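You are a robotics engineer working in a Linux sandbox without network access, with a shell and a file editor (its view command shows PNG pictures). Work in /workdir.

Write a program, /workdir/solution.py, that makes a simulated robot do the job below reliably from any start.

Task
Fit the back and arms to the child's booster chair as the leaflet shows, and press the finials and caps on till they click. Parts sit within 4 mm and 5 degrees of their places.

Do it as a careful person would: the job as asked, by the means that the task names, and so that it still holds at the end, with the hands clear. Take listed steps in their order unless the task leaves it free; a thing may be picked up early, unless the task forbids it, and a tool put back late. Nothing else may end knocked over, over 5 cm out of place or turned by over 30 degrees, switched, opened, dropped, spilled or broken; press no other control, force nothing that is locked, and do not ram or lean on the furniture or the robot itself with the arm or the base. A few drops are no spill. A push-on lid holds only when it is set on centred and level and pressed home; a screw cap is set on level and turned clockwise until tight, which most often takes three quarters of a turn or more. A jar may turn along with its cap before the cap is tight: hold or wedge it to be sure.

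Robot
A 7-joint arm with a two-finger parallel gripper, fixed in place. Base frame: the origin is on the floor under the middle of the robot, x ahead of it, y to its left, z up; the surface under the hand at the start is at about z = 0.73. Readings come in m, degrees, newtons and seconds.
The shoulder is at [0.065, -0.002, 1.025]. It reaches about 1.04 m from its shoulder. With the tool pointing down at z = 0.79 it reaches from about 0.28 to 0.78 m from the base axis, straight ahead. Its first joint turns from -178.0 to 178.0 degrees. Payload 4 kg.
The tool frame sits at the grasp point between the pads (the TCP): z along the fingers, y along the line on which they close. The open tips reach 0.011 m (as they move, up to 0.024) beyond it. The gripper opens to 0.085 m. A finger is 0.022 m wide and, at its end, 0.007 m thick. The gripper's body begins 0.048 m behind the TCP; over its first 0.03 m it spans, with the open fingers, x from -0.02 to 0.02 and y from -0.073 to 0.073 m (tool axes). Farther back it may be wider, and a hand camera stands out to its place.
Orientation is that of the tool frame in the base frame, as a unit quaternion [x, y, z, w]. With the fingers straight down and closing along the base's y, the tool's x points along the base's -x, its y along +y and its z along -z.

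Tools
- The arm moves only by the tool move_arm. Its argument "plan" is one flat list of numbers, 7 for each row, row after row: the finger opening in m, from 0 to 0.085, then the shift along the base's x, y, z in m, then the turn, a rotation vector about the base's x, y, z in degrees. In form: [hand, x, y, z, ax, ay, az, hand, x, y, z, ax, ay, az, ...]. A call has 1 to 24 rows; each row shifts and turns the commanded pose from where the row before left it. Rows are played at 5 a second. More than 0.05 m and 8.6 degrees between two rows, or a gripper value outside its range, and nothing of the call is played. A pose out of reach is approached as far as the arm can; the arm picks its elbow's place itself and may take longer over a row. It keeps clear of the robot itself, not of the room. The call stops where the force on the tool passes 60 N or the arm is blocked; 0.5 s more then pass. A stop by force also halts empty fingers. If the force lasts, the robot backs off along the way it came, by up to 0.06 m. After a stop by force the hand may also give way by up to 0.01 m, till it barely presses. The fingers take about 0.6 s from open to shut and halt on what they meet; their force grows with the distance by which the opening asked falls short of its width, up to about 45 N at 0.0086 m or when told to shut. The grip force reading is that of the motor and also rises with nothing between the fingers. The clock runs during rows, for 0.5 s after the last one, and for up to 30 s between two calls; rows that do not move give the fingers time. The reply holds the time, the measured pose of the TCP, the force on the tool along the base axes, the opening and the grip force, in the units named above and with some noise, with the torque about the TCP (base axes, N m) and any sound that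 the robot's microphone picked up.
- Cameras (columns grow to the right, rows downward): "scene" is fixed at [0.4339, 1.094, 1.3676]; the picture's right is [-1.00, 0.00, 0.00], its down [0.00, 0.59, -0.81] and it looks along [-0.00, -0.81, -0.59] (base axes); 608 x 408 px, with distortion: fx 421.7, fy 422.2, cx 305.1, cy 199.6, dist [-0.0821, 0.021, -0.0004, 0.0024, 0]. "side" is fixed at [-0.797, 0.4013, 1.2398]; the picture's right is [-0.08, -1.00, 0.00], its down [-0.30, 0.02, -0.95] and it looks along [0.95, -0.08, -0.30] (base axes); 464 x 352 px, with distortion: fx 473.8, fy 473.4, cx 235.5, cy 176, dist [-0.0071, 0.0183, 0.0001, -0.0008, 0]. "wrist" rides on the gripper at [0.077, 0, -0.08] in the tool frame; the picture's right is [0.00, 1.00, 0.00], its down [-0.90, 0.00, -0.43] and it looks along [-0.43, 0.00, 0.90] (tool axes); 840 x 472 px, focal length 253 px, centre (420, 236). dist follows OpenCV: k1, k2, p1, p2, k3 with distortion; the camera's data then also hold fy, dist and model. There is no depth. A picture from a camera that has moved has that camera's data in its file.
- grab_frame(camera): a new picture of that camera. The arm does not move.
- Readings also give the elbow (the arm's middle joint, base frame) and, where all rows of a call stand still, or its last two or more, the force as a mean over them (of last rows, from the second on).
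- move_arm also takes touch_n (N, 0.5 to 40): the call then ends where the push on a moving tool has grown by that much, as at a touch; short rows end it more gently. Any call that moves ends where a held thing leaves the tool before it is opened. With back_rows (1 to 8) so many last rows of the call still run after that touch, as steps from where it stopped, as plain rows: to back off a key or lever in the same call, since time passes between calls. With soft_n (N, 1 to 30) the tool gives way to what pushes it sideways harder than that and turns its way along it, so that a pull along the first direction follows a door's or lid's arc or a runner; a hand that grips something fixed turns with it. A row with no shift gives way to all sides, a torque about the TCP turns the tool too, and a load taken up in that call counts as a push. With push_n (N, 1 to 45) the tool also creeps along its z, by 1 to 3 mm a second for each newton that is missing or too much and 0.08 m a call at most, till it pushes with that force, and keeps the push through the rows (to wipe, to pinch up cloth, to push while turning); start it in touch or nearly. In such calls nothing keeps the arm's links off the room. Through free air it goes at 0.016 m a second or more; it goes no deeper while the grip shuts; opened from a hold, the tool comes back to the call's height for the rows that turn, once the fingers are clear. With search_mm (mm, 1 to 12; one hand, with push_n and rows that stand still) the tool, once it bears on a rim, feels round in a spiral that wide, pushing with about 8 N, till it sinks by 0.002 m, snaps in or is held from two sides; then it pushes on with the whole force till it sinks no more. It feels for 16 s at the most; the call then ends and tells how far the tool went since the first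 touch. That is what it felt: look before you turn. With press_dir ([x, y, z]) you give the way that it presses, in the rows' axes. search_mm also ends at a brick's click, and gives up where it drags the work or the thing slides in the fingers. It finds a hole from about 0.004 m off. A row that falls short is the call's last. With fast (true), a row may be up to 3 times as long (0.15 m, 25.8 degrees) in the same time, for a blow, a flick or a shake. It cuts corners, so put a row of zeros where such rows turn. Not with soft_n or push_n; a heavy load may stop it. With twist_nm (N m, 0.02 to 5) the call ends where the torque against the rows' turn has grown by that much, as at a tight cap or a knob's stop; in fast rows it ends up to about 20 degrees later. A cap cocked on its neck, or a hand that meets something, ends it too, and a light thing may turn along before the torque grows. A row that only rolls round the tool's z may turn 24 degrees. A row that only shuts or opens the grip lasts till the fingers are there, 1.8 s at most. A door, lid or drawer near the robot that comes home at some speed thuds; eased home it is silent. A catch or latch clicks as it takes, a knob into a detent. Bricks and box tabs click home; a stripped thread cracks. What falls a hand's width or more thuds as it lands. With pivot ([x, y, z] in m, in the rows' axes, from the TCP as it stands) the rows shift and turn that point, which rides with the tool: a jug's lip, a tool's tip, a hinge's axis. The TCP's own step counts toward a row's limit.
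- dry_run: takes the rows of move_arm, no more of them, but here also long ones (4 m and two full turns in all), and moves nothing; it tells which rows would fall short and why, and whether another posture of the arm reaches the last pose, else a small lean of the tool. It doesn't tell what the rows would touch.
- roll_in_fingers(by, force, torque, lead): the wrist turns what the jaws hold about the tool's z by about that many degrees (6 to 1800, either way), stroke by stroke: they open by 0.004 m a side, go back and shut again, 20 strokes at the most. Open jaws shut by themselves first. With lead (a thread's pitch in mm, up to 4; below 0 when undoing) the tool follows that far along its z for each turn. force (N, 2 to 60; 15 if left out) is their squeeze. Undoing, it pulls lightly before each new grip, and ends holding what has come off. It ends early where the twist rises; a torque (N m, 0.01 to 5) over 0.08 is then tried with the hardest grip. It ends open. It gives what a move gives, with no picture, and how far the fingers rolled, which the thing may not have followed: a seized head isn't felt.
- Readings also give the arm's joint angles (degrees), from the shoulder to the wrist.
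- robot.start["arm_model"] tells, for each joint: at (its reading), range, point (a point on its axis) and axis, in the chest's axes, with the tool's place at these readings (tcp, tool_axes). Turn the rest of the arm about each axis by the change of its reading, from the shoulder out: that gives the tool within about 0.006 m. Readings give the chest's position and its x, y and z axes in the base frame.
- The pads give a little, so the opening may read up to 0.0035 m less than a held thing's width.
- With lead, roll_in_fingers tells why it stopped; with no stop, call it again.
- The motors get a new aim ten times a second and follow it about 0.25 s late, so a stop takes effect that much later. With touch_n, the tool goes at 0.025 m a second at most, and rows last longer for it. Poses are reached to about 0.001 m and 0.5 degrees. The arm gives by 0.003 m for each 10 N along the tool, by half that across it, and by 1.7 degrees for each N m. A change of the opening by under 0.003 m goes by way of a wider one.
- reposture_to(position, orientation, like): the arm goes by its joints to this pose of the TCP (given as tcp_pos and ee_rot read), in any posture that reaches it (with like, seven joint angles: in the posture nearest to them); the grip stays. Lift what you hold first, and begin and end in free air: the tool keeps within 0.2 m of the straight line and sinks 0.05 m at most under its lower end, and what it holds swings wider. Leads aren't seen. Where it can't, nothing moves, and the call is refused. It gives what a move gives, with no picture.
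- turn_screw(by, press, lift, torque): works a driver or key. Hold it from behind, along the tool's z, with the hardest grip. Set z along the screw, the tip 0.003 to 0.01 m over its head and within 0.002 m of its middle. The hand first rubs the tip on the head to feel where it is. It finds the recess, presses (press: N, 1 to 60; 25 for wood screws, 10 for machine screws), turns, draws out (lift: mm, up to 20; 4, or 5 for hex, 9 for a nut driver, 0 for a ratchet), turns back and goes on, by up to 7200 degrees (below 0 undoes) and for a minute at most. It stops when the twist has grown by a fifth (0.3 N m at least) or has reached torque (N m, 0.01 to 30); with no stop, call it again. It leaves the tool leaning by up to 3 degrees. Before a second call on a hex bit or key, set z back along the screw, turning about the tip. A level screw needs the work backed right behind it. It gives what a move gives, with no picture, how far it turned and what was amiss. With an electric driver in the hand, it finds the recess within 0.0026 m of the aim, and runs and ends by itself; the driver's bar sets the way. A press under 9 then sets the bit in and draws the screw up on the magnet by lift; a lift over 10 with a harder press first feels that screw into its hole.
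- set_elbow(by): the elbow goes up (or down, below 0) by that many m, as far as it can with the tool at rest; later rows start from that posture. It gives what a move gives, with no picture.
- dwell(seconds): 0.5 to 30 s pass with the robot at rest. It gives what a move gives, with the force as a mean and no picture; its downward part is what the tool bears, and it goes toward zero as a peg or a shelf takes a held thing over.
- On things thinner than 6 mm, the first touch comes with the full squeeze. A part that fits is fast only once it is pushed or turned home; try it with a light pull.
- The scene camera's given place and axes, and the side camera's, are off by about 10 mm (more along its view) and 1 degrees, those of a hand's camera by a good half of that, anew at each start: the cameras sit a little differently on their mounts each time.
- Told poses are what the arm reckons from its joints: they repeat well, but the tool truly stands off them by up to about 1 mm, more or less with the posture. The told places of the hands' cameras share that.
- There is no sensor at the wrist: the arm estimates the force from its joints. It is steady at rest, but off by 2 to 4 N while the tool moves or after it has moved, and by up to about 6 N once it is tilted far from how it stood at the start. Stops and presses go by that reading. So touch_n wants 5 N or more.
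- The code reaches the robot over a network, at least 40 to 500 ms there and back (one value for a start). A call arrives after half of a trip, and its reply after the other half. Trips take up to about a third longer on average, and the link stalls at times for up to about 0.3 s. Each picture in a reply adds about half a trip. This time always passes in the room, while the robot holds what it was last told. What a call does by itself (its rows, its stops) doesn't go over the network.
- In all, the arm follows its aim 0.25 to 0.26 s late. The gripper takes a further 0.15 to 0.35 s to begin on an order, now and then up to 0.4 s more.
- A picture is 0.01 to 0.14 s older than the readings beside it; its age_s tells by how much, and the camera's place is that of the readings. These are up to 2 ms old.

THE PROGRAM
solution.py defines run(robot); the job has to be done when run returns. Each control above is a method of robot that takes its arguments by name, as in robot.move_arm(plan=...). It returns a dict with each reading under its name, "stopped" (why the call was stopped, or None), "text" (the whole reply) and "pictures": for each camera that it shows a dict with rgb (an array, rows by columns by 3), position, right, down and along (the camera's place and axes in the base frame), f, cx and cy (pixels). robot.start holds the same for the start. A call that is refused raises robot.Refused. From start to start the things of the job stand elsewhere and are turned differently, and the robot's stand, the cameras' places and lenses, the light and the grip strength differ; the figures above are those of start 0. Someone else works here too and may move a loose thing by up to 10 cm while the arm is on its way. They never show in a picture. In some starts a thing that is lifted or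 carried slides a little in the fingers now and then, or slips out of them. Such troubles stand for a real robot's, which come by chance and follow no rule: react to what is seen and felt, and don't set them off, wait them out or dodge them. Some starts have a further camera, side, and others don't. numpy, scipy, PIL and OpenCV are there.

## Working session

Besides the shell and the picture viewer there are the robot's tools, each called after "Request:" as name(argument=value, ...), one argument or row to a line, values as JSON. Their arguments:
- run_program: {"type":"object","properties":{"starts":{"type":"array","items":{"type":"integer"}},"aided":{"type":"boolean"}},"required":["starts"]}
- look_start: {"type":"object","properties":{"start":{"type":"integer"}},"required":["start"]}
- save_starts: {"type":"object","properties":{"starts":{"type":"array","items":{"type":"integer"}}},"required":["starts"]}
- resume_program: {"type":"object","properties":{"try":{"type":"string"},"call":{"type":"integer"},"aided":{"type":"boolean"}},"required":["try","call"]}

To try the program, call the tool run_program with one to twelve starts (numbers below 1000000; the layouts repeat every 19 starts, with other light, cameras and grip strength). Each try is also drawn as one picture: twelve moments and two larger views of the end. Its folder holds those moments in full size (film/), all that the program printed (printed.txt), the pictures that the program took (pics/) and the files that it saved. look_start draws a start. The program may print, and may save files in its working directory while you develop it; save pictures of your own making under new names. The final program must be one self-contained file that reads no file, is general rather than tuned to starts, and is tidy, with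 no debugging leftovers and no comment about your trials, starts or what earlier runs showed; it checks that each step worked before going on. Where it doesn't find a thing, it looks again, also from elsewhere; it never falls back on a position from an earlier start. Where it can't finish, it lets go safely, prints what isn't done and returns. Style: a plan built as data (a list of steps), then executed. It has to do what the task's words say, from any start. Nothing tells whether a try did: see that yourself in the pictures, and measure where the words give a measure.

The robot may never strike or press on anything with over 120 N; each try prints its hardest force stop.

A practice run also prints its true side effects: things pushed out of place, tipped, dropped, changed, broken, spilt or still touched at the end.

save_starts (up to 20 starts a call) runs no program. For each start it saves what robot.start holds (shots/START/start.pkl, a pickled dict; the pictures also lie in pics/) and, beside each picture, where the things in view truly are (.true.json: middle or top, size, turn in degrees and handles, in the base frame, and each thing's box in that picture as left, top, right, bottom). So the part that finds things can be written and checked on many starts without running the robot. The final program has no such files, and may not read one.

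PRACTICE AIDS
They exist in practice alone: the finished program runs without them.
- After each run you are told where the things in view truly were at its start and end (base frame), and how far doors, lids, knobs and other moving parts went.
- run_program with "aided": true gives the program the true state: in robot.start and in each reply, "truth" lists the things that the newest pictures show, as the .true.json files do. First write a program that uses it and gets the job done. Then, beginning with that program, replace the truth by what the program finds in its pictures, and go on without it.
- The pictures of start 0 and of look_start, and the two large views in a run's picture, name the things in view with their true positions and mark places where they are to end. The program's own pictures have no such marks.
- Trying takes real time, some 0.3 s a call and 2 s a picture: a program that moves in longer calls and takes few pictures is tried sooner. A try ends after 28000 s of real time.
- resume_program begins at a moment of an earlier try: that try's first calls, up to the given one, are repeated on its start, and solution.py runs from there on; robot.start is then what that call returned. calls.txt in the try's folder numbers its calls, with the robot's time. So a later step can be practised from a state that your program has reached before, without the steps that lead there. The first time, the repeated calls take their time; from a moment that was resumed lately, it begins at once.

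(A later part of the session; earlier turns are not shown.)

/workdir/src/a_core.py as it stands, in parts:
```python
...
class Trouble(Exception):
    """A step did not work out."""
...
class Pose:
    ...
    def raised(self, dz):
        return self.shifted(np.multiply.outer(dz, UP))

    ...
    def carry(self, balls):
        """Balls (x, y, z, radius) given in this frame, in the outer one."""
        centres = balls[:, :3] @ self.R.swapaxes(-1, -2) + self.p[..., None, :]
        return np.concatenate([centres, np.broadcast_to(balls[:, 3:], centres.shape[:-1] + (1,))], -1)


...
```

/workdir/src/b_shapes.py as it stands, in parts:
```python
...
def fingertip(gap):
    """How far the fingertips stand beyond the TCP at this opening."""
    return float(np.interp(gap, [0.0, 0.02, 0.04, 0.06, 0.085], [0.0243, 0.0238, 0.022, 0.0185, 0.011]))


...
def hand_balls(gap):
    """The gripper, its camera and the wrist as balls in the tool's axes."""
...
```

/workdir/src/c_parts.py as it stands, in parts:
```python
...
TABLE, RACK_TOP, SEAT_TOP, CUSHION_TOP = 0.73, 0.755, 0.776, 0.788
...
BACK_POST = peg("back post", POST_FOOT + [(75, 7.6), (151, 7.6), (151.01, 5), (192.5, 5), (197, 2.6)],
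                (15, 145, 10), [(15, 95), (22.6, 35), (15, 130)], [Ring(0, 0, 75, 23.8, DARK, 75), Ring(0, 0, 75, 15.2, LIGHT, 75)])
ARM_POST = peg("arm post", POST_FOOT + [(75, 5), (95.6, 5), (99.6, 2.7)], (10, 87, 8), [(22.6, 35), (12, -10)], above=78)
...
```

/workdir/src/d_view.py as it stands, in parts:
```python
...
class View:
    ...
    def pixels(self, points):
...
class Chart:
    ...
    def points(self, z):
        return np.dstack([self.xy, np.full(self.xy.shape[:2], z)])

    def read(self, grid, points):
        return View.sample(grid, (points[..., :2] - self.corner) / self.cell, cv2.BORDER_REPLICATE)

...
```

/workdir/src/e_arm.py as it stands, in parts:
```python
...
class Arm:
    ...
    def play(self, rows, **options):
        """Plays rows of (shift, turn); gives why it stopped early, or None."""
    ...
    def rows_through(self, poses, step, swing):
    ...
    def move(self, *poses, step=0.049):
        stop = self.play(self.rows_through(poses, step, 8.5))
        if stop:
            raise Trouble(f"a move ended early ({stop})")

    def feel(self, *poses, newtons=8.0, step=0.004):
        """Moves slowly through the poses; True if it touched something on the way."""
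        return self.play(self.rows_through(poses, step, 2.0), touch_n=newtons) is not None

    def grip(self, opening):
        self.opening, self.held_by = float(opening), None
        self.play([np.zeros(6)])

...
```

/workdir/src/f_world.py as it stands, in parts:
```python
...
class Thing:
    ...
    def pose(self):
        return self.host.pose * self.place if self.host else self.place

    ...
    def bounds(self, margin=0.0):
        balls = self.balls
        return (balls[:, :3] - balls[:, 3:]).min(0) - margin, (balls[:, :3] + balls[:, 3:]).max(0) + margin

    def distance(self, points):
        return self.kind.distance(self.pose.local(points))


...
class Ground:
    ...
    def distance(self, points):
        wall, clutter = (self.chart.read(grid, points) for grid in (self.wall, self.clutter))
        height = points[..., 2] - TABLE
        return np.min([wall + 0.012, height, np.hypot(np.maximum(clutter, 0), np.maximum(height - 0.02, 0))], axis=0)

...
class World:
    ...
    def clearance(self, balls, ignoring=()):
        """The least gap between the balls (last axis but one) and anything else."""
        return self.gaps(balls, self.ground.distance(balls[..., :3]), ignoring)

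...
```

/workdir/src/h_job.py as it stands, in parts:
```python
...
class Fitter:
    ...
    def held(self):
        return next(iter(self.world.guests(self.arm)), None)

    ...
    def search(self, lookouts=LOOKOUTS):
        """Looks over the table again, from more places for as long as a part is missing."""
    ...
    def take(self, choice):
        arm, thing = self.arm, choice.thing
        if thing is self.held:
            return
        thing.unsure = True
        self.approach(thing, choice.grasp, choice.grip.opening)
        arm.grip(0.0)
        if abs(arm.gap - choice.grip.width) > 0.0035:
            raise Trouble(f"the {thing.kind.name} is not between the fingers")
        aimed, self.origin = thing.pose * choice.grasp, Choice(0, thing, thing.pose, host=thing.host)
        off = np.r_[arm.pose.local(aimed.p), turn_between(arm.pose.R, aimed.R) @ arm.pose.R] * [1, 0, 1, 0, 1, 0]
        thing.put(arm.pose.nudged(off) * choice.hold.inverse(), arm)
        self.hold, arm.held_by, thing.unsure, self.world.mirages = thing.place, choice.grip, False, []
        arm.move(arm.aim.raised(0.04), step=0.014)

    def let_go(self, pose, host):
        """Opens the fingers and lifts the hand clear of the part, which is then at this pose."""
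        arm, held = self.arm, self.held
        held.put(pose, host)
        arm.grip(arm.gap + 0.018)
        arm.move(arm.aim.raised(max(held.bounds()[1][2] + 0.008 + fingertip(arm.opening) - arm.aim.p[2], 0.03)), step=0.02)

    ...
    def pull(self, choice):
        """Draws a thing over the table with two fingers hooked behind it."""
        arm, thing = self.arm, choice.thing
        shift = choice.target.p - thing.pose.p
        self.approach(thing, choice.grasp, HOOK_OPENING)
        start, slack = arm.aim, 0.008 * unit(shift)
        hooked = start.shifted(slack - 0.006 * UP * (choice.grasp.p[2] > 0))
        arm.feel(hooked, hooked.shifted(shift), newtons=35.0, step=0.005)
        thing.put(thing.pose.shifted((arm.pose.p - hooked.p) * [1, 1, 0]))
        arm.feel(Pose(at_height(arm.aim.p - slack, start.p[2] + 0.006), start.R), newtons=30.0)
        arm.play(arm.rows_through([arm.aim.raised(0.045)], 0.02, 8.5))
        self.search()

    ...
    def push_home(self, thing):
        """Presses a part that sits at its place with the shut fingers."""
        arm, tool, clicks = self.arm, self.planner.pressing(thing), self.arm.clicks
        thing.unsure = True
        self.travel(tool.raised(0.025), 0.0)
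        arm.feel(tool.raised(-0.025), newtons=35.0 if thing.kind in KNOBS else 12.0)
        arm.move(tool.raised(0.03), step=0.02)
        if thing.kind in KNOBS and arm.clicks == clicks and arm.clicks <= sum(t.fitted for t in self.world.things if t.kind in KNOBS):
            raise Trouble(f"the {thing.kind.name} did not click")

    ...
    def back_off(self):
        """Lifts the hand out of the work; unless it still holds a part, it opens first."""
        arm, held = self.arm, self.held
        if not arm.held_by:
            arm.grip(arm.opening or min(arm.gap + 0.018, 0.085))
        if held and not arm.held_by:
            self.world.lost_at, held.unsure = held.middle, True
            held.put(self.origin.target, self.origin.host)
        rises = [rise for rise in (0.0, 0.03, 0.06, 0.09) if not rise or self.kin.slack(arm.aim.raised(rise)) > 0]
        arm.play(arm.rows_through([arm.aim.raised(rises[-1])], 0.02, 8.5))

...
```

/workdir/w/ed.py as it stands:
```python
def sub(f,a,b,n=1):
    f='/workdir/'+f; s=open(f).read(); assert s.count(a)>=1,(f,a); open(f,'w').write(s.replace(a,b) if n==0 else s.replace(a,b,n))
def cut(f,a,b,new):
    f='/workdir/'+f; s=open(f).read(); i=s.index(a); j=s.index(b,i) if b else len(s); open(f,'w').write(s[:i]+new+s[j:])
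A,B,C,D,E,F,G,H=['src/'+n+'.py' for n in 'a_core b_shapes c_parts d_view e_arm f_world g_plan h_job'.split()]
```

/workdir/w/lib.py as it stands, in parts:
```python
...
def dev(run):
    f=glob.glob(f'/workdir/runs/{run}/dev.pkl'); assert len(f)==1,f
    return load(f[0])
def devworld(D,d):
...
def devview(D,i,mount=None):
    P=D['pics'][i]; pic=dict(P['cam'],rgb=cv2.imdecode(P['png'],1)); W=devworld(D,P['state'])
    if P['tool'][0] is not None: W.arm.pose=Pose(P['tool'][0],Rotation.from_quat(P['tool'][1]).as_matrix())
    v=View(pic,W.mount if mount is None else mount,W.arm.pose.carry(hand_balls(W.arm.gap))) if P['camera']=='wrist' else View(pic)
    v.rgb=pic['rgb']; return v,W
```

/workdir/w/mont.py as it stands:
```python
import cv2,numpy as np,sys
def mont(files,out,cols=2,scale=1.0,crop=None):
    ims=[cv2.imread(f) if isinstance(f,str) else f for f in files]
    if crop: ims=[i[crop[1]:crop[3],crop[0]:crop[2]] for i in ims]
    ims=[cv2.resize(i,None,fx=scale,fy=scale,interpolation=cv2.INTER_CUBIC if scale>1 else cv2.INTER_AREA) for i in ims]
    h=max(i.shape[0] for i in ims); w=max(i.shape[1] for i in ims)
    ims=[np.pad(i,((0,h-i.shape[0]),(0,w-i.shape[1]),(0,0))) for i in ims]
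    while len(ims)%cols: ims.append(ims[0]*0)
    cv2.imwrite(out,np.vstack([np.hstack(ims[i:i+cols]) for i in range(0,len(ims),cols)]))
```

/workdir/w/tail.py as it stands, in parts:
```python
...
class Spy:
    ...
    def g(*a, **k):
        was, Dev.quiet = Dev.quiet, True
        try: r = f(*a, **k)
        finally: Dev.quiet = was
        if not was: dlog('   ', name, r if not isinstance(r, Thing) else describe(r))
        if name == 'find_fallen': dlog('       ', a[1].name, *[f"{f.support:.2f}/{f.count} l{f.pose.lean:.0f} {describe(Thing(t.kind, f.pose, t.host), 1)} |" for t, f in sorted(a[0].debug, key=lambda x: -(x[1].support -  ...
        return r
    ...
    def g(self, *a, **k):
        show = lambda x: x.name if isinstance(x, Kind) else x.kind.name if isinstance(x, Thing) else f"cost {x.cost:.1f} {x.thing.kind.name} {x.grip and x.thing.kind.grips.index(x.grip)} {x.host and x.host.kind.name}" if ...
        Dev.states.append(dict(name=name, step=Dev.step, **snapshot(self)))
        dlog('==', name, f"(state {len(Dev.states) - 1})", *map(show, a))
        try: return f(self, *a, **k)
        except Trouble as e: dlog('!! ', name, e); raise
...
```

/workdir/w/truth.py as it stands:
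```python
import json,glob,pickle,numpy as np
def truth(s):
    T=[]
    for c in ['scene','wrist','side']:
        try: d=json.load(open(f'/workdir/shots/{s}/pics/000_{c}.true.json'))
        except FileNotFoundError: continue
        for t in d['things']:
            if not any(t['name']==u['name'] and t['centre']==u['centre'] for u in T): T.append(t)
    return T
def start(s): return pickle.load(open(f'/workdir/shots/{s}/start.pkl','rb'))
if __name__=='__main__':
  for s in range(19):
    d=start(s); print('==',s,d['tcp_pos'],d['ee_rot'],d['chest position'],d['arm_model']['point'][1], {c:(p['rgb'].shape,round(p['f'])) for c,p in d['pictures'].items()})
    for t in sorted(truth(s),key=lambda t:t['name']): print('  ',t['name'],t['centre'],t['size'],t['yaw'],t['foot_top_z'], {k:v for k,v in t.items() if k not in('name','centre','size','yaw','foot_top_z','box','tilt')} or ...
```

Request:
run_program(
  starts=[5,6,7,9,10,11,13,14],
  aided=true,
)

```text
start 5: the program ran to its end; ended at 365 s after 201 calls; force stops 0; side effects: none; picture: runs/029_start5/film.png
truly, at the start (base frame, m): booster chair seat middle [0.459, 0.592, 0.759], turned -124.0 degrees; chair back post middle [0.633, 0.449, 0.844], turned -42.0 degrees; chair back post middle [0.598, 0.481, 0.844], turned -42.0 degrees; chair arm post middle [0.5, 0.299, 0.795], turned -42.0 degrees; chair arm post middle [0.464, 0.331, 0.795], turned -42.0 degrees; chair spindle middle [0.6, 0.411, 0.826], turned -42.0 degrees; chair spindle middle [0.564, 0.443, 0.826], turned -42.0 degrees; chair spindle middle [0.567, 0.374, 0.826], turned -42.0 degrees; chair spindle middle [0.531, 0.406, 0.826], turned -42.0 degrees; chair spindle middle [0.533, 0.337, 0.826], turned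 -42.0 degrees; chair armrest middle [0.148, 0.675, 0.736], turned 77.0 degrees; chair armrest middle [0.305, 0.774, 0.736], turned -62.0 degrees; red crest rail middle [0.685, 0.383, 0.747], turned -144.0 degrees; red chair finial middle [0.283, 0.444, 0.741], turned -151.0 degrees; red chair finial middle [0.404, 0.297, 0.741], turned 108.0 degrees; dark armrest cap middle [0.232, 0.488, 0.738], turned -164.0 degrees
truly, at the end (base frame, m): booster chair seat middle [0.372, 0.458, 0.759], turned -124.0 degrees; chair back post middle [0.388, 0.317, 0.864], turned -34.0 degrees; chair back post middle [0.508, 0.496, 0.864], turned -21.0 degrees; chair arm post middle [0.383, 0.58, 0.815], turned -34.0 degrees; chair arm post middle [0.512, 0.387, 0.767], turned -175.0 degrees; chair spindle middle [0.6, 0.411, 0.826], turned -42.0 degrees; chair spindle middle [0.564, 0.443, 0.826], turned -42.0 degrees; chair spindle middle [0.567, 0.374, 0.826], turned -42.0 degrees; chair spindle middle [0.53, 0.406, 0.826], turned -40.0 degrees; chair spindle middle [0.533, 0.337, 0.826], turned -42.0 degrees; chair armrest middle [0.148, 0.675, 0.736], turned 77.0 degrees; chair armrest middle [0.305, 0.774, 0.736], turned -62.0 degrees; red crest rail middle [0.685, 0.383, 0.747], turned -144.0 degrees; red chair finial middle [0.184, 0.542, 0.741], turned -136.0 degrees; red chair finial middle [0.559, 0.244, 0.741], turned 74.0 degrees; dark armrest cap middle [0.129, 0.577, 0.738], turned -157.0 degrees
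Trying to fit the arm post at -108 mm: forced drop.
Trying to fit the arm post at 108 mm: there is no way to bring the arm post to its place.
Trying to fit the arm post at 108 mm: there is no way to bring the arm post to its place.
Trying to fit the arm post at 108 mm: there is no way to bring the arm post to its place.
Trying to fit the arm post at 108 mm: there is no way to bring the arm post to its place.
GAVE UP at step 6 365.1

start 6: the program ran to its end; ended at 370 s after 224 calls; force stops 0; side effects: none; picture: runs/029_start6/film.png
truly, at the start (base frame, m): booster chair seat middle [0.472, 0.514, 0.759], turned -137.0 degrees; chair back post middle [0.635, 0.344, 0.844], turned -53.0 degrees; chair back post middle [0.606, 0.382, 0.844], turned -53.0 degrees; chair arm post middle [0.476, 0.223, 0.795], turned -53.0 degrees; chair arm post middle [0.447, 0.261, 0.795], turned -53.0 degrees; chair spindle middle [0.596, 0.314, 0.826], turned -53.0 degrees; chair spindle middle [0.566, 0.352, 0.826], turned -53.0 degrees; chair spindle middle [0.556, 0.284, 0.826], turned -53.0 degrees; chair spindle middle [0.527, 0.322, 0.826], turned -53.0 degrees; chair spindle middle [0.516, 0.253, 0.826], turned -53.0 degrees; chair armrest middle [0.447, 0.769, 0.736], turned -42.0 degrees; chair armrest middle [0.325, 0.73, 0.736], turned -41.0 degrees; red crest rail middle [0.661, 0.239, 0.747], turned -135.0 degrees; red chair finial middle [0.337, 0.358, 0.741], turned -47.0 degrees; red chair finial middle [0.161, 0.53, 0.741], turned 78.0 degrees; dark armrest cap middle [0.213, 0.483, 0.738], turned 17.0 degrees
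truly, at the end (base frame, m): booster chair seat middle [0.381, 0.425, 0.759], turned -135.0 degrees; chair back post middle [0.369, 0.284, 0.864], turned -45.0 degrees; chair back post middle [0.522, 0.436, 0.864], turned -13.0 degrees; chair arm post middle [0.417, 0.542, 0.815], turned -60.0 degrees; chair arm post middle [0.627, 0.622, 0.741], turned -150.0 degrees; chair spindle middle [0.596, 0.314, 0.826], turned -53.0 degrees; chair spindle middle [0.566, 0.352, 0.826], turned -53.0 degrees; chair spindle middle [0.556, 0.284, 0.826], turned -53.0 degrees; chair spindle middle [0.527, 0.322, 0.826], turned -53.0 degrees; chair spindle middle [0.516, 0.253, 0.826], turned -53.0 degrees; chair armrest middle [0.447, 0.769, 0.736], turned -42.0 degrees; chair armrest middle [0.325, 0.73, 0.736], turned -41.0 degrees; red crest rail middle [0.661, 0.239, 0.747], turned -135.0 degrees; red chair finial middle [0.231, 0.553, 0.741], turned -33.0 degrees; red chair finial middle [0.161, 0.53, 0.741], turned 78.0 degrees; dark armrest cap middle [0.213, 0.483, 0.738], turned 17.0 degrees
Trying to draw the seat within reach: the part slipped out of the fingers.
Trying to fit the arm post at -108 mm: forced drop.
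Trying to fit the arm post at 108 mm: there is no way to bring the arm post to its place.
Trying to fit the arm post at 108 mm: there is no way to bring the arm post to its place.
Trying to fit the arm post at 108 mm: there is no way to bring the arm post to its place.
Trying to fit the arm post at 108 mm: there is no way to bring the arm post to its place.
GAVE UP at step 6 370.0

start 7: the program ran to its end; ended at 736 s after 413 calls; force stops 0; side effects: none; picture: runs/029_start7/film.png
truly, at the start (base frame, m): booster chair seat middle [0.711, 0.098, 0.759], turned -91.0 degrees; chair back post middle [0.785, -0.119, 0.844], turned -74.0 degrees; chair back post middle [0.771, -0.073, 0.844], turned -74.0 degrees; chair arm post middle [0.593, -0.175, 0.795], turned -74.0 degrees; chair arm post middle [0.579, -0.129, 0.795], turned -74.0 degrees; chair spindle middle [0.737, -0.133, 0.826], turned -74.0 degrees; chair spindle middle [0.723, -0.087, 0.826], turned -74.0 degrees; chair spindle middle [0.689, -0.147, 0.826], turned -74.0 degrees; chair spindle middle [0.675, -0.101, 0.826], turned -74.0 degrees; chair spindle middle [0.641, -0.161, 0.826], turned -74.0 degrees; chair armrest middle [0.777, 0.274, 0.736], turned -82.0 degrees; chair armrest middle [0.698, 0.355, 0.736], turned -83.0 degrees; red crest rail middle [0.649, -0.241, 0.747], turned -6.0 degrees; red chair finial middle [0.546, 0.075, 0.741], turned -172.0 degrees; red chair finial middle [0.513, 0.266, 0.741], turned -114.0 degrees; dark armrest cap middle [0.495, -0.042, 0.738], turned 122.0 degrees
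truly, at the end (base frame, m): booster chair seat middle [0.559, 0.106, 0.759], turned -92.0 degrees; chair back post middle [0.648, -0.005, 0.864], turned -59.0 degrees; chair back post middle [0.654, 0.211, 0.864], turned -44.0 degrees; chair arm post middle [0.498, -0.001, 0.815], turned -99.0 degrees; chair arm post middle [0.504, 0.215, 0.815], turned -33.0 degrees; chair spindle middle [0.649, 0.067, 0.846], turned -16.0 degrees; chair spindle middle [0.651, 0.139, 0.846], turned -91.0 degrees; chair spindle middle [0.81, 0.132, 0.737], turned -12.0 degrees; chair spindle middle [0.651, 0.103, 0.846], turned -77.0 degrees; chair spindle middle [0.837, 0.079, 0.737], turned 135.0 degrees; chair armrest middle [0.566, -0.002, 0.857], turned -92.0 degrees; chair armrest middle [0.572, 0.213, 0.857], turned -92.0 degrees; red crest rail middle [0.649, -0.241, 0.747], turned -6.0 degrees; red chair finial middle [0.5, -0.121, 0.741], turned 112.0 degrees; red chair finial middle [0.503, 0.374, 0.741], turned -89.0 degrees; dark armrest cap middle [0.507, -0.176, 0.738], turned 85.0 degrees
Trying to fit the arm post at 108 mm: forced drop.
Trying to fit the spindle at 0 mm: forced drop.
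Trying to fit the spindle at -36 mm: forced drop.
Trying to fit the spindle at -72 mm: there is no way to bring the spindle to its place.
Trying to fit the spindle at -72 mm: there is no way to bring the spindle to its place.
Trying to fit the spindle at -72 mm: there is no way to bring the spindle to its place.
Trying to fit the spindle at -72 mm: there is no way to bring the spindle to its place.
GAVE UP at step 12 735.6

start 9: the program ran to its end; ended at 223 s after 120 calls; force stops 0; side effects: none; picture: runs/029_start9/film.png
truly, at the start (base frame, m): booster chair seat middle [0.415, 0.397, 0.759], turned -43.0 degrees; chair back post middle [0.627, 0.268, 0.844], turned -45.0 degrees; chair back post middle [0.594, 0.302, 0.844], turned -45.0 degrees; chair arm post middle [0.485, 0.127, 0.795], turned -45.0 degrees; chair arm post middle [0.451, 0.162, 0.795], turned -45.0 degrees; chair spindle middle [0.592, 0.233, 0.826], turned -45.0 degrees; chair spindle middle [0.558, 0.267, 0.826], turned -45.0 degrees; chair spindle middle [0.556, 0.198, 0.826], turned -45.0 degrees; chair spindle middle [0.522, 0.232, 0.826], turned -45.0 degrees; chair spindle middle [0.521, 0.162, 0.826], turned -45.0 degrees; chair armrest middle [0.376, 0.621, 0.736], turned -54.0 degrees; chair armrest middle [0.238, 0.607, 0.736], turned -47.0 degrees; red crest rail middle [0.712, 0.219, 0.747], turned 41.0 degrees; red chair finial middle [0.122, 0.454, 0.741], turned 143.0 degrees; red chair finial middle [0.596, 0.463, 0.741], turned -124.0 degrees; dark armrest cap middle [0.211, 0.485, 0.738], turned 87.0 degrees
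truly, at the end (base frame, m): booster chair seat middle [0.415, 0.397, 0.759], turned -43.0 degrees; chair back post middle [0.399, 0.538, 0.864], turned 16.0 degrees; chair back post middle [0.557, 0.391, 0.864], turned -44.0 degrees; chair arm post middle [0.297, 0.429, 0.815], turned 2.0 degrees; chair arm post middle [0.555, 0.329, 0.779], turned 14.0 degrees; chair spindle middle [0.592, 0.233, 0.826], turned -45.0 degrees; chair spindle middle [0.56, 0.263, 0.826], turned -46.0 degrees; chair spindle middle [0.556, 0.198, 0.826], turned -45.0 degrees; chair spindle middle [0.522, 0.232, 0.826], turned -45.0 degrees; chair spindle middle [0.521, 0.162, 0.826], turned -45.0 degrees; chair armrest middle [0.376, 0.621, 0.736], turned -54.0 degrees; chair armrest middle [0.238, 0.607, 0.736], turned -47.0 degrees; red crest rail middle [0.712, 0.219, 0.747], turned 41.0 degrees; red chair finial middle [0.122, 0.454, 0.741], turned 143.0 degrees; red chair finial middle [0.596, 0.463, 0.741], turned -124.0 degrees; dark armrest cap middle [0.211, 0.485, 0.738], turned 87.0 degrees
Trying to fit the arm post at 108 mm: forced drop.
Trying to fit the arm post at 108 mm: there is no way to bring the arm post to its place.
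Trying to fit the arm post at 108 mm: there is no way to bring the arm post to its place.
Trying to fit the arm post at 108 mm: there is no way to bring the arm post to its place.
GAVE UP at step 6 223.3

start 10: the program ran to its end; ended at 1084 s after 535 calls; force stops 0; side effects: none; picture: runs/029_start10/film.png
truly, at the start (base frame, m): booster chair seat middle [0.404, 0.454, 0.759], turned -43.0 degrees; chair back post middle [0.601, 0.31, 0.844], turned -47.0 degrees; chair back post middle [0.568, 0.345, 0.844], turned -47.0 degrees; chair arm post middle [0.455, 0.173, 0.795], turned -47.0 degrees; chair arm post middle [0.422, 0.208, 0.795], turned -47.0 degrees; chair spindle middle [0.564, 0.276, 0.826], turned -47.0 degrees; chair spindle middle [0.531, 0.311, 0.826], turned -47.0 degrees; chair spindle middle [0.528, 0.241, 0.826], turned -47.0 degrees; chair spindle middle [0.495, 0.276, 0.826], turned -47.0 degrees; chair spindle middle [0.492, 0.207, 0.826], turned -47.0 degrees; chair armrest middle [0.325, 0.621, 0.736], turned -43.0 degrees; chair armrest middle [0.124, 0.577, 0.736], turned 111.0 degrees; red crest rail middle [0.596, 0.193, 0.747], turned -134.0 degrees; red chair finial middle [0.191, 0.388, 0.741], turned -158.0 degrees; red chair finial middle [0.437, 0.658, 0.741], turned -84.0 degrees; dark armrest cap middle [0.195, 0.496, 0.738], turned 85.0 degrees
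truly, at the end (base frame, m): booster chair seat middle [0.404, 0.454, 0.759], turned -43.0 degrees; chair back post middle [0.546, 0.449, 0.864], turned -158.0 degrees; chair back post middle [0.386, 0.595, 0.864], turned 3.0 degrees; chair arm post middle [0.285, 0.485, 0.815], turned 3.0 degrees; chair arm post middle [0.444, 0.338, 0.815], turned 3.0 degrees; chair spindle middle [0.445, 0.629, 0.737], turned -13.0 degrees; chair spindle middle [0.492, 0.498, 0.846], turned -133.0 degrees; chair spindle middle [0.409, 0.588, 0.859], turned 36.0 degrees; chair spindle middle [0.44, 0.546, 0.846], turned -58.0 degrees; chair spindle middle [0.466, 0.522, 0.846], turned -12.0 degrees; chair armrest middle [0.49, 0.389, 0.857], turned -43.0 degrees; chair armrest middle [0.331, 0.535, 0.857], turned -42.0 degrees; red crest rail middle [0.596, 0.193, 0.747], turned -134.0 degrees; red chair finial middle [0.191, 0.388, 0.741], turned -158.0 degrees; red chair finial middle [0.255, 0.649, 0.741], turned -76.0 degrees; dark armrest cap middle [0.195, 0.496, 0.738], turned 85.0 degrees
Trying to lay the parts out within reach: the part slipped out of the fingers.
Trying to fit the back post at 108 mm: the back post does not go into its place.
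Trying to fit the spindle at 36 mm: forced drop.
Trying to fit the spindle at -72 mm: forced drop.
Trying to fit the spindle at -72 mm: there is no way to bring the spindle to its place.
Trying to fit the spindle at -72 mm: there is no way to bring the spindle to its place.
Trying to fit the spindle at -72 mm: the spindle is not between the fingers.
GAVE UP at step 12 1084.1

start 11: the program ran to its end; ended at 444 s after 243 calls; force stops 0; side effects: none; picture: runs/029_start11/film.png
truly, at the start (base frame, m): booster chair seat middle [0.308, 0.466, 0.759], turned -45.0 degrees; chair back post middle [0.589, 0.356, 0.844], turned -48.0 degrees; chair back post middle [0.557, 0.392, 0.844], turned -48.0 degrees; chair arm post middle [0.441, 0.222, 0.795], turned -48.0 degrees; chair arm post middle [0.409, 0.258, 0.795], turned -48.0 degrees; chair spindle middle [0.552, 0.323, 0.826], turned -48.0 degrees; chair spindle middle [0.52, 0.358, 0.826], turned -48.0 degrees; chair spindle middle [0.515, 0.289, 0.826], turned -48.0 degrees; chair spindle middle [0.483, 0.325, 0.826], turned -48.0 degrees; chair spindle middle [0.478, 0.256, 0.826], turned -48.0 degrees; chair armrest middle [0.302, 0.696, 0.736], turned -42.0 degrees; chair armrest middle [0.223, 0.732, 0.736], turned -42.0 degrees; red crest rail middle [0.544, 0.552, 0.747], turned -25.0 degrees; red chair finial middle [0.142, 0.583, 0.741], turned 173.0 degrees; red chair finial middle [0.362, 0.619, 0.741], turned 161.0 degrees; dark armrest cap middle [0.179, 0.365, 0.738], turned -118.0 degrees
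truly, at the end (base frame, m): booster chair seat middle [0.308, 0.466, 0.759], turned -45.0 degrees; chair back post middle [0.297, 0.608, 0.864], turned 30.0 degrees; chair back post middle [0.448, 0.453, 0.864], turned -42.0 degrees; chair arm post middle [0.343, 0.349, 0.815], turned -30.0 degrees; chair arm post middle [0.191, 0.502, 0.815], turned -16.0 degrees; chair spindle middle [0.552, 0.323, 0.826], turned -48.0 degrees; chair spindle middle [0.52, 0.358, 0.826], turned -48.0 degrees; chair spindle middle [0.515, 0.289, 0.826], turned -48.0 degrees; chair spindle middle [0.483, 0.324, 0.826], turned -48.0 degrees; chair spindle middle [0.479, 0.255, 0.826], turned -48.0 degrees; chair armrest middle [0.239, 0.55, 0.857], turned -45.0 degrees; chair armrest middle [0.396, 0.39, 0.901], turned -37.0 degrees; red crest rail middle [0.544, 0.552, 0.747], turned -25.0 degrees; red chair finial middle [0.142, 0.583, 0.741], turned 173.0 degrees; red chair finial middle [0.362, 0.619, 0.741], turned 161.0 degrees; dark armrest cap middle [0.179, 0.365, 0.738], turned -118.0 degrees
Trying to fit the armrest at 108 mm: forced drop.
Trying to fit the armrest at 108 mm: no armrest was found.
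Trying to fit the armrest at 108 mm: no armrest was found.
Trying to fit the armrest at 108 mm: no armrest was found.
GAVE UP at step 8 443.7

start 13: the program ran to its end; ended at 757 s after 396 calls; force stops 0; side effects: none; picture: runs/029_start13/film.png
truly, at the start (base frame, m): booster chair seat middle [0.535, 0.451, 0.759], turned 47.0 degrees; chair back post middle [0.637, 0.234, 0.844], turned -48.0 degrees; chair back post middle [0.605, 0.27, 0.844], turned -48.0 degrees; chair arm post middle [0.488, 0.1, 0.795], turned -48.0 degrees; chair arm post middle [0.456, 0.136, 0.795], turned -48.0 degrees; chair spindle middle [0.599, 0.2, 0.826], turned -48.0 degrees; chair spindle middle [0.567, 0.236, 0.826], turned -48.0 degrees; chair spindle middle [0.562, 0.167, 0.826], turned -48.0 degrees; chair spindle middle [0.53, 0.203, 0.826], turned -48.0 degrees; chair spindle middle [0.525, 0.134, 0.826], turned -48.0 degrees; chair armrest middle [0.465, 0.631, 0.736], turned 136.0 degrees; chair armrest middle [0.389, 0.668, 0.736], turned -36.0 degrees; red crest rail middle [0.753, 0.187, 0.747], turned 52.0 degrees; red chair finial middle [0.594, 0.079, 0.741], turned 140.0 degrees; red chair finial middle [0.327, 0.329, 0.741], turned -106.0 degrees; dark armrest cap middle [0.647, 0.326, 0.738], turned 67.0 degrees
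truly, at the end (base frame, m): booster chair seat middle [0.455, 0.368, 0.759], turned 47.0 degrees; chair back post middle [0.314, 0.352, 0.864], turned 26.0 degrees; chair back post middle [0.462, 0.509, 0.864], turned -33.0 degrees; chair arm post middle [0.422, 0.249, 0.815], turned -26.0 degrees; chair arm post middle [0.571, 0.406, 0.815], turned -28.0 degrees; chair spindle middle [0.591, 0.218, 0.826], turned -44.0 degrees; chair spindle middle [0.556, 0.251, 0.826], turned -43.0 degrees; chair spindle middle [0.556, 0.181, 0.826], turned -43.0 degrees; chair spindle middle [0.317, 0.527, 0.737], turned 3.0 degrees; chair spindle middle [0.388, 0.431, 0.846], turned -14.0 degrees; chair armrest middle [0.522, 0.453, 0.857], turned 46.0 degrees; chair armrest middle [0.373, 0.296, 0.857], turned 47.0 degrees; red crest rail middle [0.753, 0.187, 0.747], turned 52.0 degrees; red chair finial middle [0.594, 0.079, 0.741], turned 140.0 degrees; red chair finial middle [0.301, 0.472, 0.741], turned -31.0 degrees; dark armrest cap middle [0.647, 0.326, 0.738], turned 67.0 degrees
Trying to fit the back post at 108 mm: a move ended early (out of reach, approached as far as the arm can).
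Trying to fit the spindle at -36 mm: forced drop.
Trying to fit the spindle at -36 mm: the spindle does not sit in its place.
Trying to fit the spindle at -36 mm: the spindle does not sit in its place.
Trying to fit the spindle at -36 mm: the part slipped out of the fingers.
GAVE UP at step 10 756.5

start 14: the program ran to its end; ended at 647 s after 343 calls; force stops 0; side effects: none; picture: runs/029_start14/film.png
truly, at the start (base frame, m): booster chair seat middle [0.401, 0.404, 0.759], turned -44.0 degrees; chair back post middle [0.69, 0.325, 0.844], turned -54.0 degrees; chair back post middle [0.662, 0.364, 0.844], turned -54.0 degrees; chair arm post middle [0.528, 0.208, 0.795], turned -54.0 degrees; chair arm post middle [0.5, 0.247, 0.795], turned -54.0 degrees; chair spindle middle [0.65, 0.296, 0.826], turned -54.0 degrees; chair spindle middle [0.622, 0.335, 0.826], turned -54.0 degrees; chair spindle middle [0.609, 0.267, 0.826], turned -54.0 degrees; chair spindle middle [0.581, 0.306, 0.826], turned -54.0 degrees; chair spindle middle [0.569, 0.237, 0.826], turned -54.0 degrees; chair armrest middle [0.259, 0.576, 0.736], turned 134.0 degrees; chair armrest middle [0.438, 0.659, 0.736], turned -133.0 degrees; red crest rail middle [0.637, 0.171, 0.747], turned -134.0 degrees; red chair finial middle [0.42, 0.158, 0.741], turned 175.0 degrees; red chair finial middle [0.131, 0.439, 0.741], turned 173.0 degrees; dark armrest cap middle [0.485, 0.075, 0.738], turned -179.0 degrees
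truly, at the end (base frame, m): booster chair seat middle [0.401, 0.404, 0.759], turned -44.0 degrees; chair back post middle [0.543, 0.395, 0.864], turned -29.0 degrees; chair back post middle [0.388, 0.545, 0.864], turned 2.0 degrees; chair arm post middle [0.438, 0.287, 0.815], turned -45.0 degrees; chair arm post middle [0.283, 0.437, 0.815], turned -30.0 degrees; chair spindle middle [0.517, 0.419, 0.846], turned 31.0 degrees; chair spindle middle [0.414, 0.52, 0.846], turned -89.0 degrees; chair spindle middle [0.44, 0.495, 0.846], turned 31.0 degrees; chair spindle middle [0.491, 0.445, 0.846], turned -104.0 degrees; chair spindle middle [0.465, 0.469, 0.846], turned -29.0 degrees; chair armrest middle [0.331, 0.486, 0.857], turned -44.0 degrees; chair armrest middle [0.486, 0.336, 0.857], turned -44.0 degrees; red crest rail middle [0.595, 0.118, 0.747], turned -134.0 degrees; red chair finial middle [0.42, 0.158, 0.741], turned 175.0 degrees; red chair finial middle [0.131, 0.439, 0.741], turned 173.0 degrees; dark armrest cap middle [0.485, 0.075, 0.738], turned -179.0 degrees
Trying to fit the armrest at 108 mm: forced drop.
Trying to fit the crest rail at 0 mm: the crest rail is not where it was.
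Trying to fit the crest rail at 0 mm: the hand met something on its way to the crest rail.
Trying to fit the crest rail at 0 mm: the hand met something on its way to the crest rail.
Trying to fit the crest rail at 0 mm: the hand met something on its way to the crest rail.
GAVE UP at step 14 646.5
```

```bash
cd /workdir; grep -B9 -m1 'a move ended early' runs/029_start13/dev.txt | cut -c1-210; echo; grep -B7 '!!  take the hand met' runs/029_start14/dev.txt | grep -v PIC | head -8 | cut -c1-190; grep 'find_fallen crest' runs/029_start14/dev.txt
```

```text
[ 84 164.7] PIC 23 wrist
[ 84 164.7]     fit chair  sup 0.83 n 312 [ 0.2 -0.6  0.5 -0.  -0.1  0.3] lean 0.1
[ 84 164.7]     held back post sup 0.86 ends 0.83 n 111 pads [0.4 0.8 0. ] origin [-2.2  0.   0.3] [ 0.3 -0.9 -0. ] lean 1.0 z 0.7744
[ 84 164.7]        true-held [ 1.   0.1 -1.2] tilt 1
[ 84 164.7] == press (state 24) seat  0
[ 85 166.6]   move 4 {'touch_n': 10.0} [0.6515 0.9506] [52 -5 -6  1] F [-1.5, -1.0, 10.7] T [-0.27, 0.14, -0.02] gap 9.5
[ 85 166.6] == let_go (state 25)  seat
[ 86 168.5]   move 1  [0.6514 0.9507] [52 -6 -6  1] F [-0.6, 0.2, -0.7] T [-0.01, 0.1, -0.16] gap 27.7
[ 87 172.2]   move 4  [0.6499 0.9932] [52 -6 -6  1] F [0.6, -0.3, -0.4] T [0.09, 0.22, -0.09] gap 27.7 out of reach, approached as far as the arm can: row 4 (row 4: joint 4, 6 at its end (1 is at the shoulder);
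[ 87 172.2] !!  let_go a move ended early (out of reach, approached as far as the arm can)

[286 523.6] == fit (state 94) crest rail 
[286 523.6] == take (state 95) cost 3.5 crest rail 0 None
[287 534.4]   move 3  [0.5667 0.8224] [14 32  0  0] F [-2.0, 3.9, -1.3] T [-0.44, -0.06, 0.07] gap 34.7
[289 535.9]   move 1  [0.567  0.8207] [14 32  0  1] F [-7.6, 4.9, 2.4] T [-0.63, -0.72, -0.28] gap 35.2
[290 537.2]   move 11 {'touch_n': 8.0} [0.5681 0.8179] [14 32  0  1] F [-4.7, 2.4, -0.2] T [-0.39, -0.49, -0.21] gap 34.7 stopped in row 3: TOUCH; the commanded pose now lies on the row's li
[291 538.4]   move 11 {'touch_n': 12.0} [0.5681 0.8179] [14 32  0  1] F [-2.5, 0.0, 0.0] T [-0.09, -0.27, -0.02] gap 34.7 stopped in row 2: TOUCH; the commanded pose now lies on the row's li
[291 538.4] !!  take the hand met something on its way to the crest rail
--
[286 523.6]     find_fallen crest rail [0.593 0.119 0.748] lean 0 None TRUE e2 t0
[311 573.3]     find_fallen crest rail [0.593 0.118 0.748] lean 0 None TRUE e2 t0
[336 627.2]     find_fallen crest rail [0.593 0.118 0.748] lean 0 None TRUE e2 t0
```

```bash
cd /workdir; awk '/== fit.*back post/{c++} c==2' runs/029_start10/dev.txt | grep -v 'PIC\|fit chair' | head -24 | cut -c1-165
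```

```text
[ 71 137.1] == fit (state 18) back post 
[ 71 137.1] == take (state 19) cost 0.6 back post 0 None
[ 72 141.0]   move 12  [0.6211 0.9882] [30 -1 10 -1] F [0.6, 0.2, 0.7] T [0.19, -0.03, 0.0] gap 29.7
[ 74 142.2]   move 1  [0.6195 0.9841] [30 -1 11  0] F [1.3, 0.4, 1.0] T [0.02, 0.26, 0.21] gap 29.7
[ 75 145.9]   move 15 {'touch_n': 8.0} [0.6205 0.9139] [30 -1 11  0] F [0.3, 0.9, 1.1] T [0.03, 0.19, 0.14] gap 29.7
[ 76 147.3]   move 1  [0.6204 0.9135] [30 -1 11  0] F [0.4, 0.8, 0.6] T [-0.01, 0.13, 0.13] gap 14.7
[ 77 148.6]   move 3  [0.6201 0.9546] [30 -1 11  0] F [2.1, 0.2, -1.5] T [0.04, 0.22, 0.04] gap 9.6
[ 77 148.6] == set_down (state 20) cost 0.6 back post 0 seat
[ 78 150.0]   move 4  [0.6595 0.9768] [43  5 10  2] F [2.9, -2.7, 0.7] T [-0.13, -0.24, 0.21] gap 12.0
[ 78 150.0] == lower (state 21) seat 
[ 79 150.0]     held back post sup 0.33 ends 0.37 n 98 pads [-0.2 -0.1  0.1] origin [17.   1.1  2.2] [-0.5  6.9 -0. ] lean 7.3 z 0.8195
[ 79 150.0]        true-held [-30.1  10.3  31.7] tilt 14
[ 80 153.1]   move 10 {'touch_n': 9.0} [0.6615 0.9688] [43  5  4 -1] F [2.8, -0.9, 8.3] T [-0.24, -0.26, 0.06] gap 12.9
[ 81 153.1]     held back post sup 0.40 ends 0.37 n 135 pads [-1.7 -0.4 -0.3] origin [21.5 -3.7 -0.4] [1.2 8.3 0. ] lean 8.8 z 0.7962
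[ 81 153.1]        true-held [-29.2  17.5  18.6] tilt 15
[ 82 157.9]   move 8 {'touch_n': 15.0} [0.6624 0.9727] [43  4 -5  1] F [3.6, -1.2, -0.4] T [-0.41, -0.08, 0.18] gap 12.0
[ 83 157.9]     held back post sup 0.31 ends 0.24 n 153 pads [-1.   0.6 -0.3] origin [22.5  4.4 -3.7] [-1.3  8.5  0.2] lean 8.5 z 0.8005
[ 83 157.9]        true-held [-25.2  11.2  23.4] tilt 15
[ 84 161.1]   move 18 {'touch_n': 9.0} [0.658  0.9702] [43  5 -6  1] F [3.7, -0.8, 1.9] T [-0.16, -0.12, 0.25] gap 12.0 stopped in row 10: TOUCH; the commanded pose 
[ 85 161.1]     held back post sup 0.28 ends 0.32 n 160 pads [0.3 1.1 0. ] origin [ 1.6 -0.6 -0.3] [ 0.6  0.5 -0.1] lean 8.3 z 0.7979
[ 85 161.1]        true-held [-23.3  10.5  24. ] tilt 14
[ 86 164.1]   move 8 {'touch_n': 15.0} [0.6549 0.9734] [43  4 -6  0] F [3.5, -2.1, -1.4] T [-0.39, 0.04, -0.03] gap 12.0
[ 87 164.1]     held back post sup 0.30 ends 0.38 n 139 pads [ 1.5 -0.9  0.5] origin [-9.7  0.3  2.5] [-0.4 -4.1  0.1] lean 3.5 z 0.7994
[ 87 164.1]        true-held [-16.6  13.4  22.7] tilt 14
```

```bash
cd /workdir; cat > w/slides.py <<'E'
import glob,re,sys
for f in sorted(glob.glob('/workdir/runs/0[123]*/dev.txt')):
    L=open(f).read().splitlines(); out=[]; n=0
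    for i,l in enumerate(L):
        if '== lower' in l:
            n+=1
            h=[x for x in L[i:i+6] if ' held ' in x or 'true-held' in x][:2]
            if not h or 'pads' not in h[0]: continue
            v=lambda s:[float(x) for x in s.split()]
            p=v(re.search(r'pads \[(.*?)\]',h[0]).group(1)); t=v(re.search(r'\[([^\[]*?)\] tilt',h[1]).group(1)) if len(h)>1 and 'true' in h[1] else [0,0,0]
            if abs(p[2]+t[2])>4 and abs(t[2])<60: out.append(f"#{n} {h[0].split('held ')[1].split(' sup')[0]} seen {p[2]} left {t[2]}")
        if 'slipped' in l and 'slipped' not in L[i-1]: out.append(f"#{n+1} SLIP")
    if out: print(f.split('/')[-2],out)
E
python3 w/slides.py | cut -c1-220
```

```text
017_start11 ['#5 SLIP', '#5 SLIP']
017_start2 ['#8 SLIP', '#8 SLIP']
018_start13 ['#15 cap seen 0.1 left 42.4']
021_start2 ['#3 SLIP']
021_start42 ['#1 SLIP', '#5 SLIP']
021_start5 ['#16 cap seen 0.2 left 43.6']
021_start54 ['#15 cap seen -0.2 left 41.3']
021_start58 ['#15 cap seen -0.1 left 32.9']
021_start9 ['#14 SLIP']
024_start2 ['#3 SLIP']
026_start12 ['#16 cap seen -0.1 left 44.8']
026_start2 ['#15 cap seen 0.2 left 41.9']
026_start42 ['#16 cap seen -0.0 left 44.0']
026_start9 ['#16 cap seen -0.3 left 31.0']
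027_start111 ['#9 spindle seen 14.0 left 0']
028_start2 ['#4 arm post seen 8.8 left 0.0']
028_start4 ['#1 SLIP', '#3 SLIP']
029_start10 ['#1 SLIP', '#2 back post seen 0.1 left 31.7', '#3 back post seen 0.2 left 21.2']
029_start13 ['#2 back post seen -0.1 left 33.4', '#3 arm post seen 0.1 left 8.4', '#10 SLIP']
029_start6 ['#1 SLIP']
```

```bash
cd /workdir/w; python3 - <<'E'
from ed import *
sub(C,"(15, 145, 10), [(15, 95)","(15, 140, 10), [(15, 95)")
sub(H,'''        arm.move(arm.aim.raised(0.04), step=0.014)
''','''        arm.move(arm.aim.raised(0.04), step=0.014)
        if abs(arm.gap - choice.grip.width) > 0.0035:
            arm.feel(arm.aim.raised(-0.04))
            arm.grip(choice.grip.opening)
            raise Trouble(f"the {thing.kind.name} slid in the fingers")
''')
sub(H,"        arm.move(arm.aim.raised(max(held.bounds()[1][2] + 0.008 + fingertip(arm.opening) - arm.aim.p[2], 0.03)), step=0.02)",
      "        arm.rise(max(held.bounds()[1][2] + 0.008 + fingertip(arm.opening) - arm.aim.p[2], 0.03))")
sub(H,"        arm.play(arm.rows_through([arm.aim.raised(0.045)], 0.02, 8.5))","        arm.rise(0.045)")
sub(H,"        arm.play(arm.rows_through([arm.aim.raised(rises[-1])], 0.02, 8.5))","        arm.rise(rises[-1])")
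sub(H,"        arm.move(tool.raised(0.03), step=0.02)","        arm.rise(tool.p[2] + 0.03 - arm.aim.p[2])")
sub(E,"    def feel(self",'''    def rise(self, height):
        """Goes straight up, as far as the arm reaches."""
        self.play(self.rows_through([self.aim.raised(height)], 0.02, 8.5))

    def feel(self''')
E
cat > t.py <<'E'
from lib import *
D=dev('029_start14'); c=D['states'][95]['call']; i=[k for k,p in enumerate(D['pics']) if p['state']['call']>c][0]
v,W=devview(D,i); b=W.arm.pose.carry(hand_balls(0.035)); g=W.ground.distance(b[:,:3])-b[:,3]; print(g.min(),b[g.argmin()],W.clearance(b))
ims=[]
for j in (0,i):
    v,_=devview(D,j); im=v.rgb[...,::-1].copy(); G=W.ground; P=G.chart.points(TABLE)
    for grid,col in ((G.wall,(0,0,255)),(G.edge,(0,255,0)),(G.clutter,(255,0,0))):
        for p in v.pixels(P[abs(grid)<0.002]):
            if abs(p).max()<2000: cv2.circle(im,tuple(map(int,p)),1,col,-1)
    ims.append(im)
cv2.imwrite('a.png',cv2.resize(np.hstack(ims),None,fx=0.8,fy=0.8))
E
python3 t.py
```

```text
0.006594846129417419 [0.64921819 0.09902297 0.89635226 0.012     ] 0.006594846129417419
```

View /workdir/w/a.png

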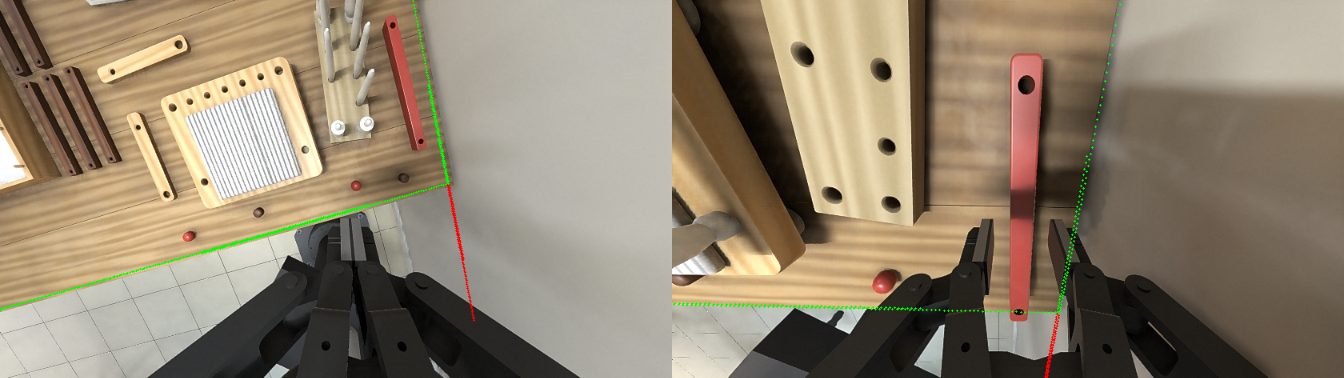

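```bash
cd /workdir/w; cat > t.py <<'E'
from lib import *
import re
for f in sorted(glob.glob('/workdir/runs/02[6-9]*/dev.txt')):
    run=f.split('/')[-2]; L=open(f).read().splitlines(); ks=[i for i,l in enumerate(L) if '== take' in l and 'crest' in l]
    if not ks: continue
    D=dev(run); out=[]
    for k in ks[:2]:
        j=next(i for i in range(k,len(L)) if ' PIC ' in L[i]); n=int(re.search(r'PIC (\d+)',L[j]).group(1)); W=devworld(D,D['pics'][n]['state'])
        b=W.arm.pose.carry(hand_balls(0.035)); g=W.ground.chart.read(W.ground.wall,b[:,:3])-b[:,3]
        F=re.search(r'F (\[.*?\])',L[j-1]).group(1); bad=any('met some' in l for l in L[j:j+6])
        out.append(f"{g.min()*1000:.0f} {F} {'MET' if bad else ''}")
    if float(out[0].split()[0])<25: print(run,out)
E
python3 t.py; cat plan_t.py | head -30
```

```text
026_start12 ['23 [1.5, -0.5, -0.4] ']
026_start2 ['5 [0.1, -0.9, 0.3] ']
026_start9 ['4 [-0.6, 0.1, 3.3] ']
027_start100 ['22 [-0.1, 0.1, -0.9] ']
027_start101 ['4 [0.1, -0.8, 0.9] ']
027_start102 ['-0 [0.5, 4.9, 3.7] MET', '0 [1.0, 3.0, -1.3] MET']
027_start105 ['-5 [-0.6, 3.9, 1.7] MET', '-3 [-0.1, -1.5, -1.0] MET']
027_start108 ['-0 [-0.8, 1.8, 0.8] MET', '5 [0.6, -0.2, -0.7] ']
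027_start109 ['-1 [0.6, -0.3, -1.1] ']
027_start110 ['11 [-1.7, -0.7, 1.2] ']
027_start111 ['10 [0.8, 1.5, -2.0] ']
027_start112 ['-5 [1.5, 2.0, 0.2] ']
027_start113 ['0 [2.0, 0.0, 0.0] ']
028_start1 ['18 [-1.2, -0.8, -0.4] ']
029_start14 ['-0 [-1.0, -0.7, -1.2] ', '-5 [-2.0, 3.9, -1.3] MET']
from lib import *
from maps import wmap
class Sim(Fitter):
    def __init__(s,W,K):
        s.world,s.kin,s.planner=W,K,Planner(W,K); s.log=[]
    def take(s,c): s.log.append(f'take {c.thing.kind.name} {c.cost:.0f} {np.round(s.kin.polar(c.thing.pose*c.grasp)[[3,4,5]])}')
    def set_down(s,c): c.thing.put(c.target)
    def pull(s,c):
        s.log.append(f'pull {c.thing.kind.name} {norm(c.target.p-c.thing.pose.p)*1000:.0f} pitch {s.kin.polar(c.thing.pose*c.grasp)[4]:.0f} z{c.grasp.p[2]*1000:.0f} c{c.cost:.1f}'); c.thing.put(c.target)
    def fit(s,kind,place):
        W=s.world
        if not W.spare(kind): return
        for _ in range(5):
            c=cheapest(s.planner.direct(t,W.seat.pose*place) for t in W.spare(kind))
            if c.cost<20: break
            s.rearrange(min(W.spare(kind),key=lambda t:apart(t.pose.p,s.kin.shoulder)),W.seat.pose*place)
        s.costs.append(round(float(c.cost),1)); c.thing.put(c.target,W.seat); c.thing.fitted=True
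if __name__=='__main__':
  ims=[]
  for n in [int(a) for a in sys.argv[1:]] or range(19):
    W,K=world_of(n); S=Sim(W,K); S.costs=[]; t=time.time()
    try:
        S.draw_seat_near(); S.lay_out(); ims.append(wmap(W,K,S=390,title=str(n))); t1=time.time()-t
        for k,p in CHAIR: S.fit(k,p)
    except Trouble as e: S.log.append('!!'+str(e)); t1=0
    print(n,f'{t1:.0f}s {time.time()-t:.0f}s',S.costs,'; '.join(S.log),flush=True)
  ims+=[ims[0]*0]*(-len(ims)%5)
  cv2.imwrite('/workdir/w/o.png',np.vstack([np.hstack(ims[i:i+5]) for i in range(0,len(ims),5)]))
```

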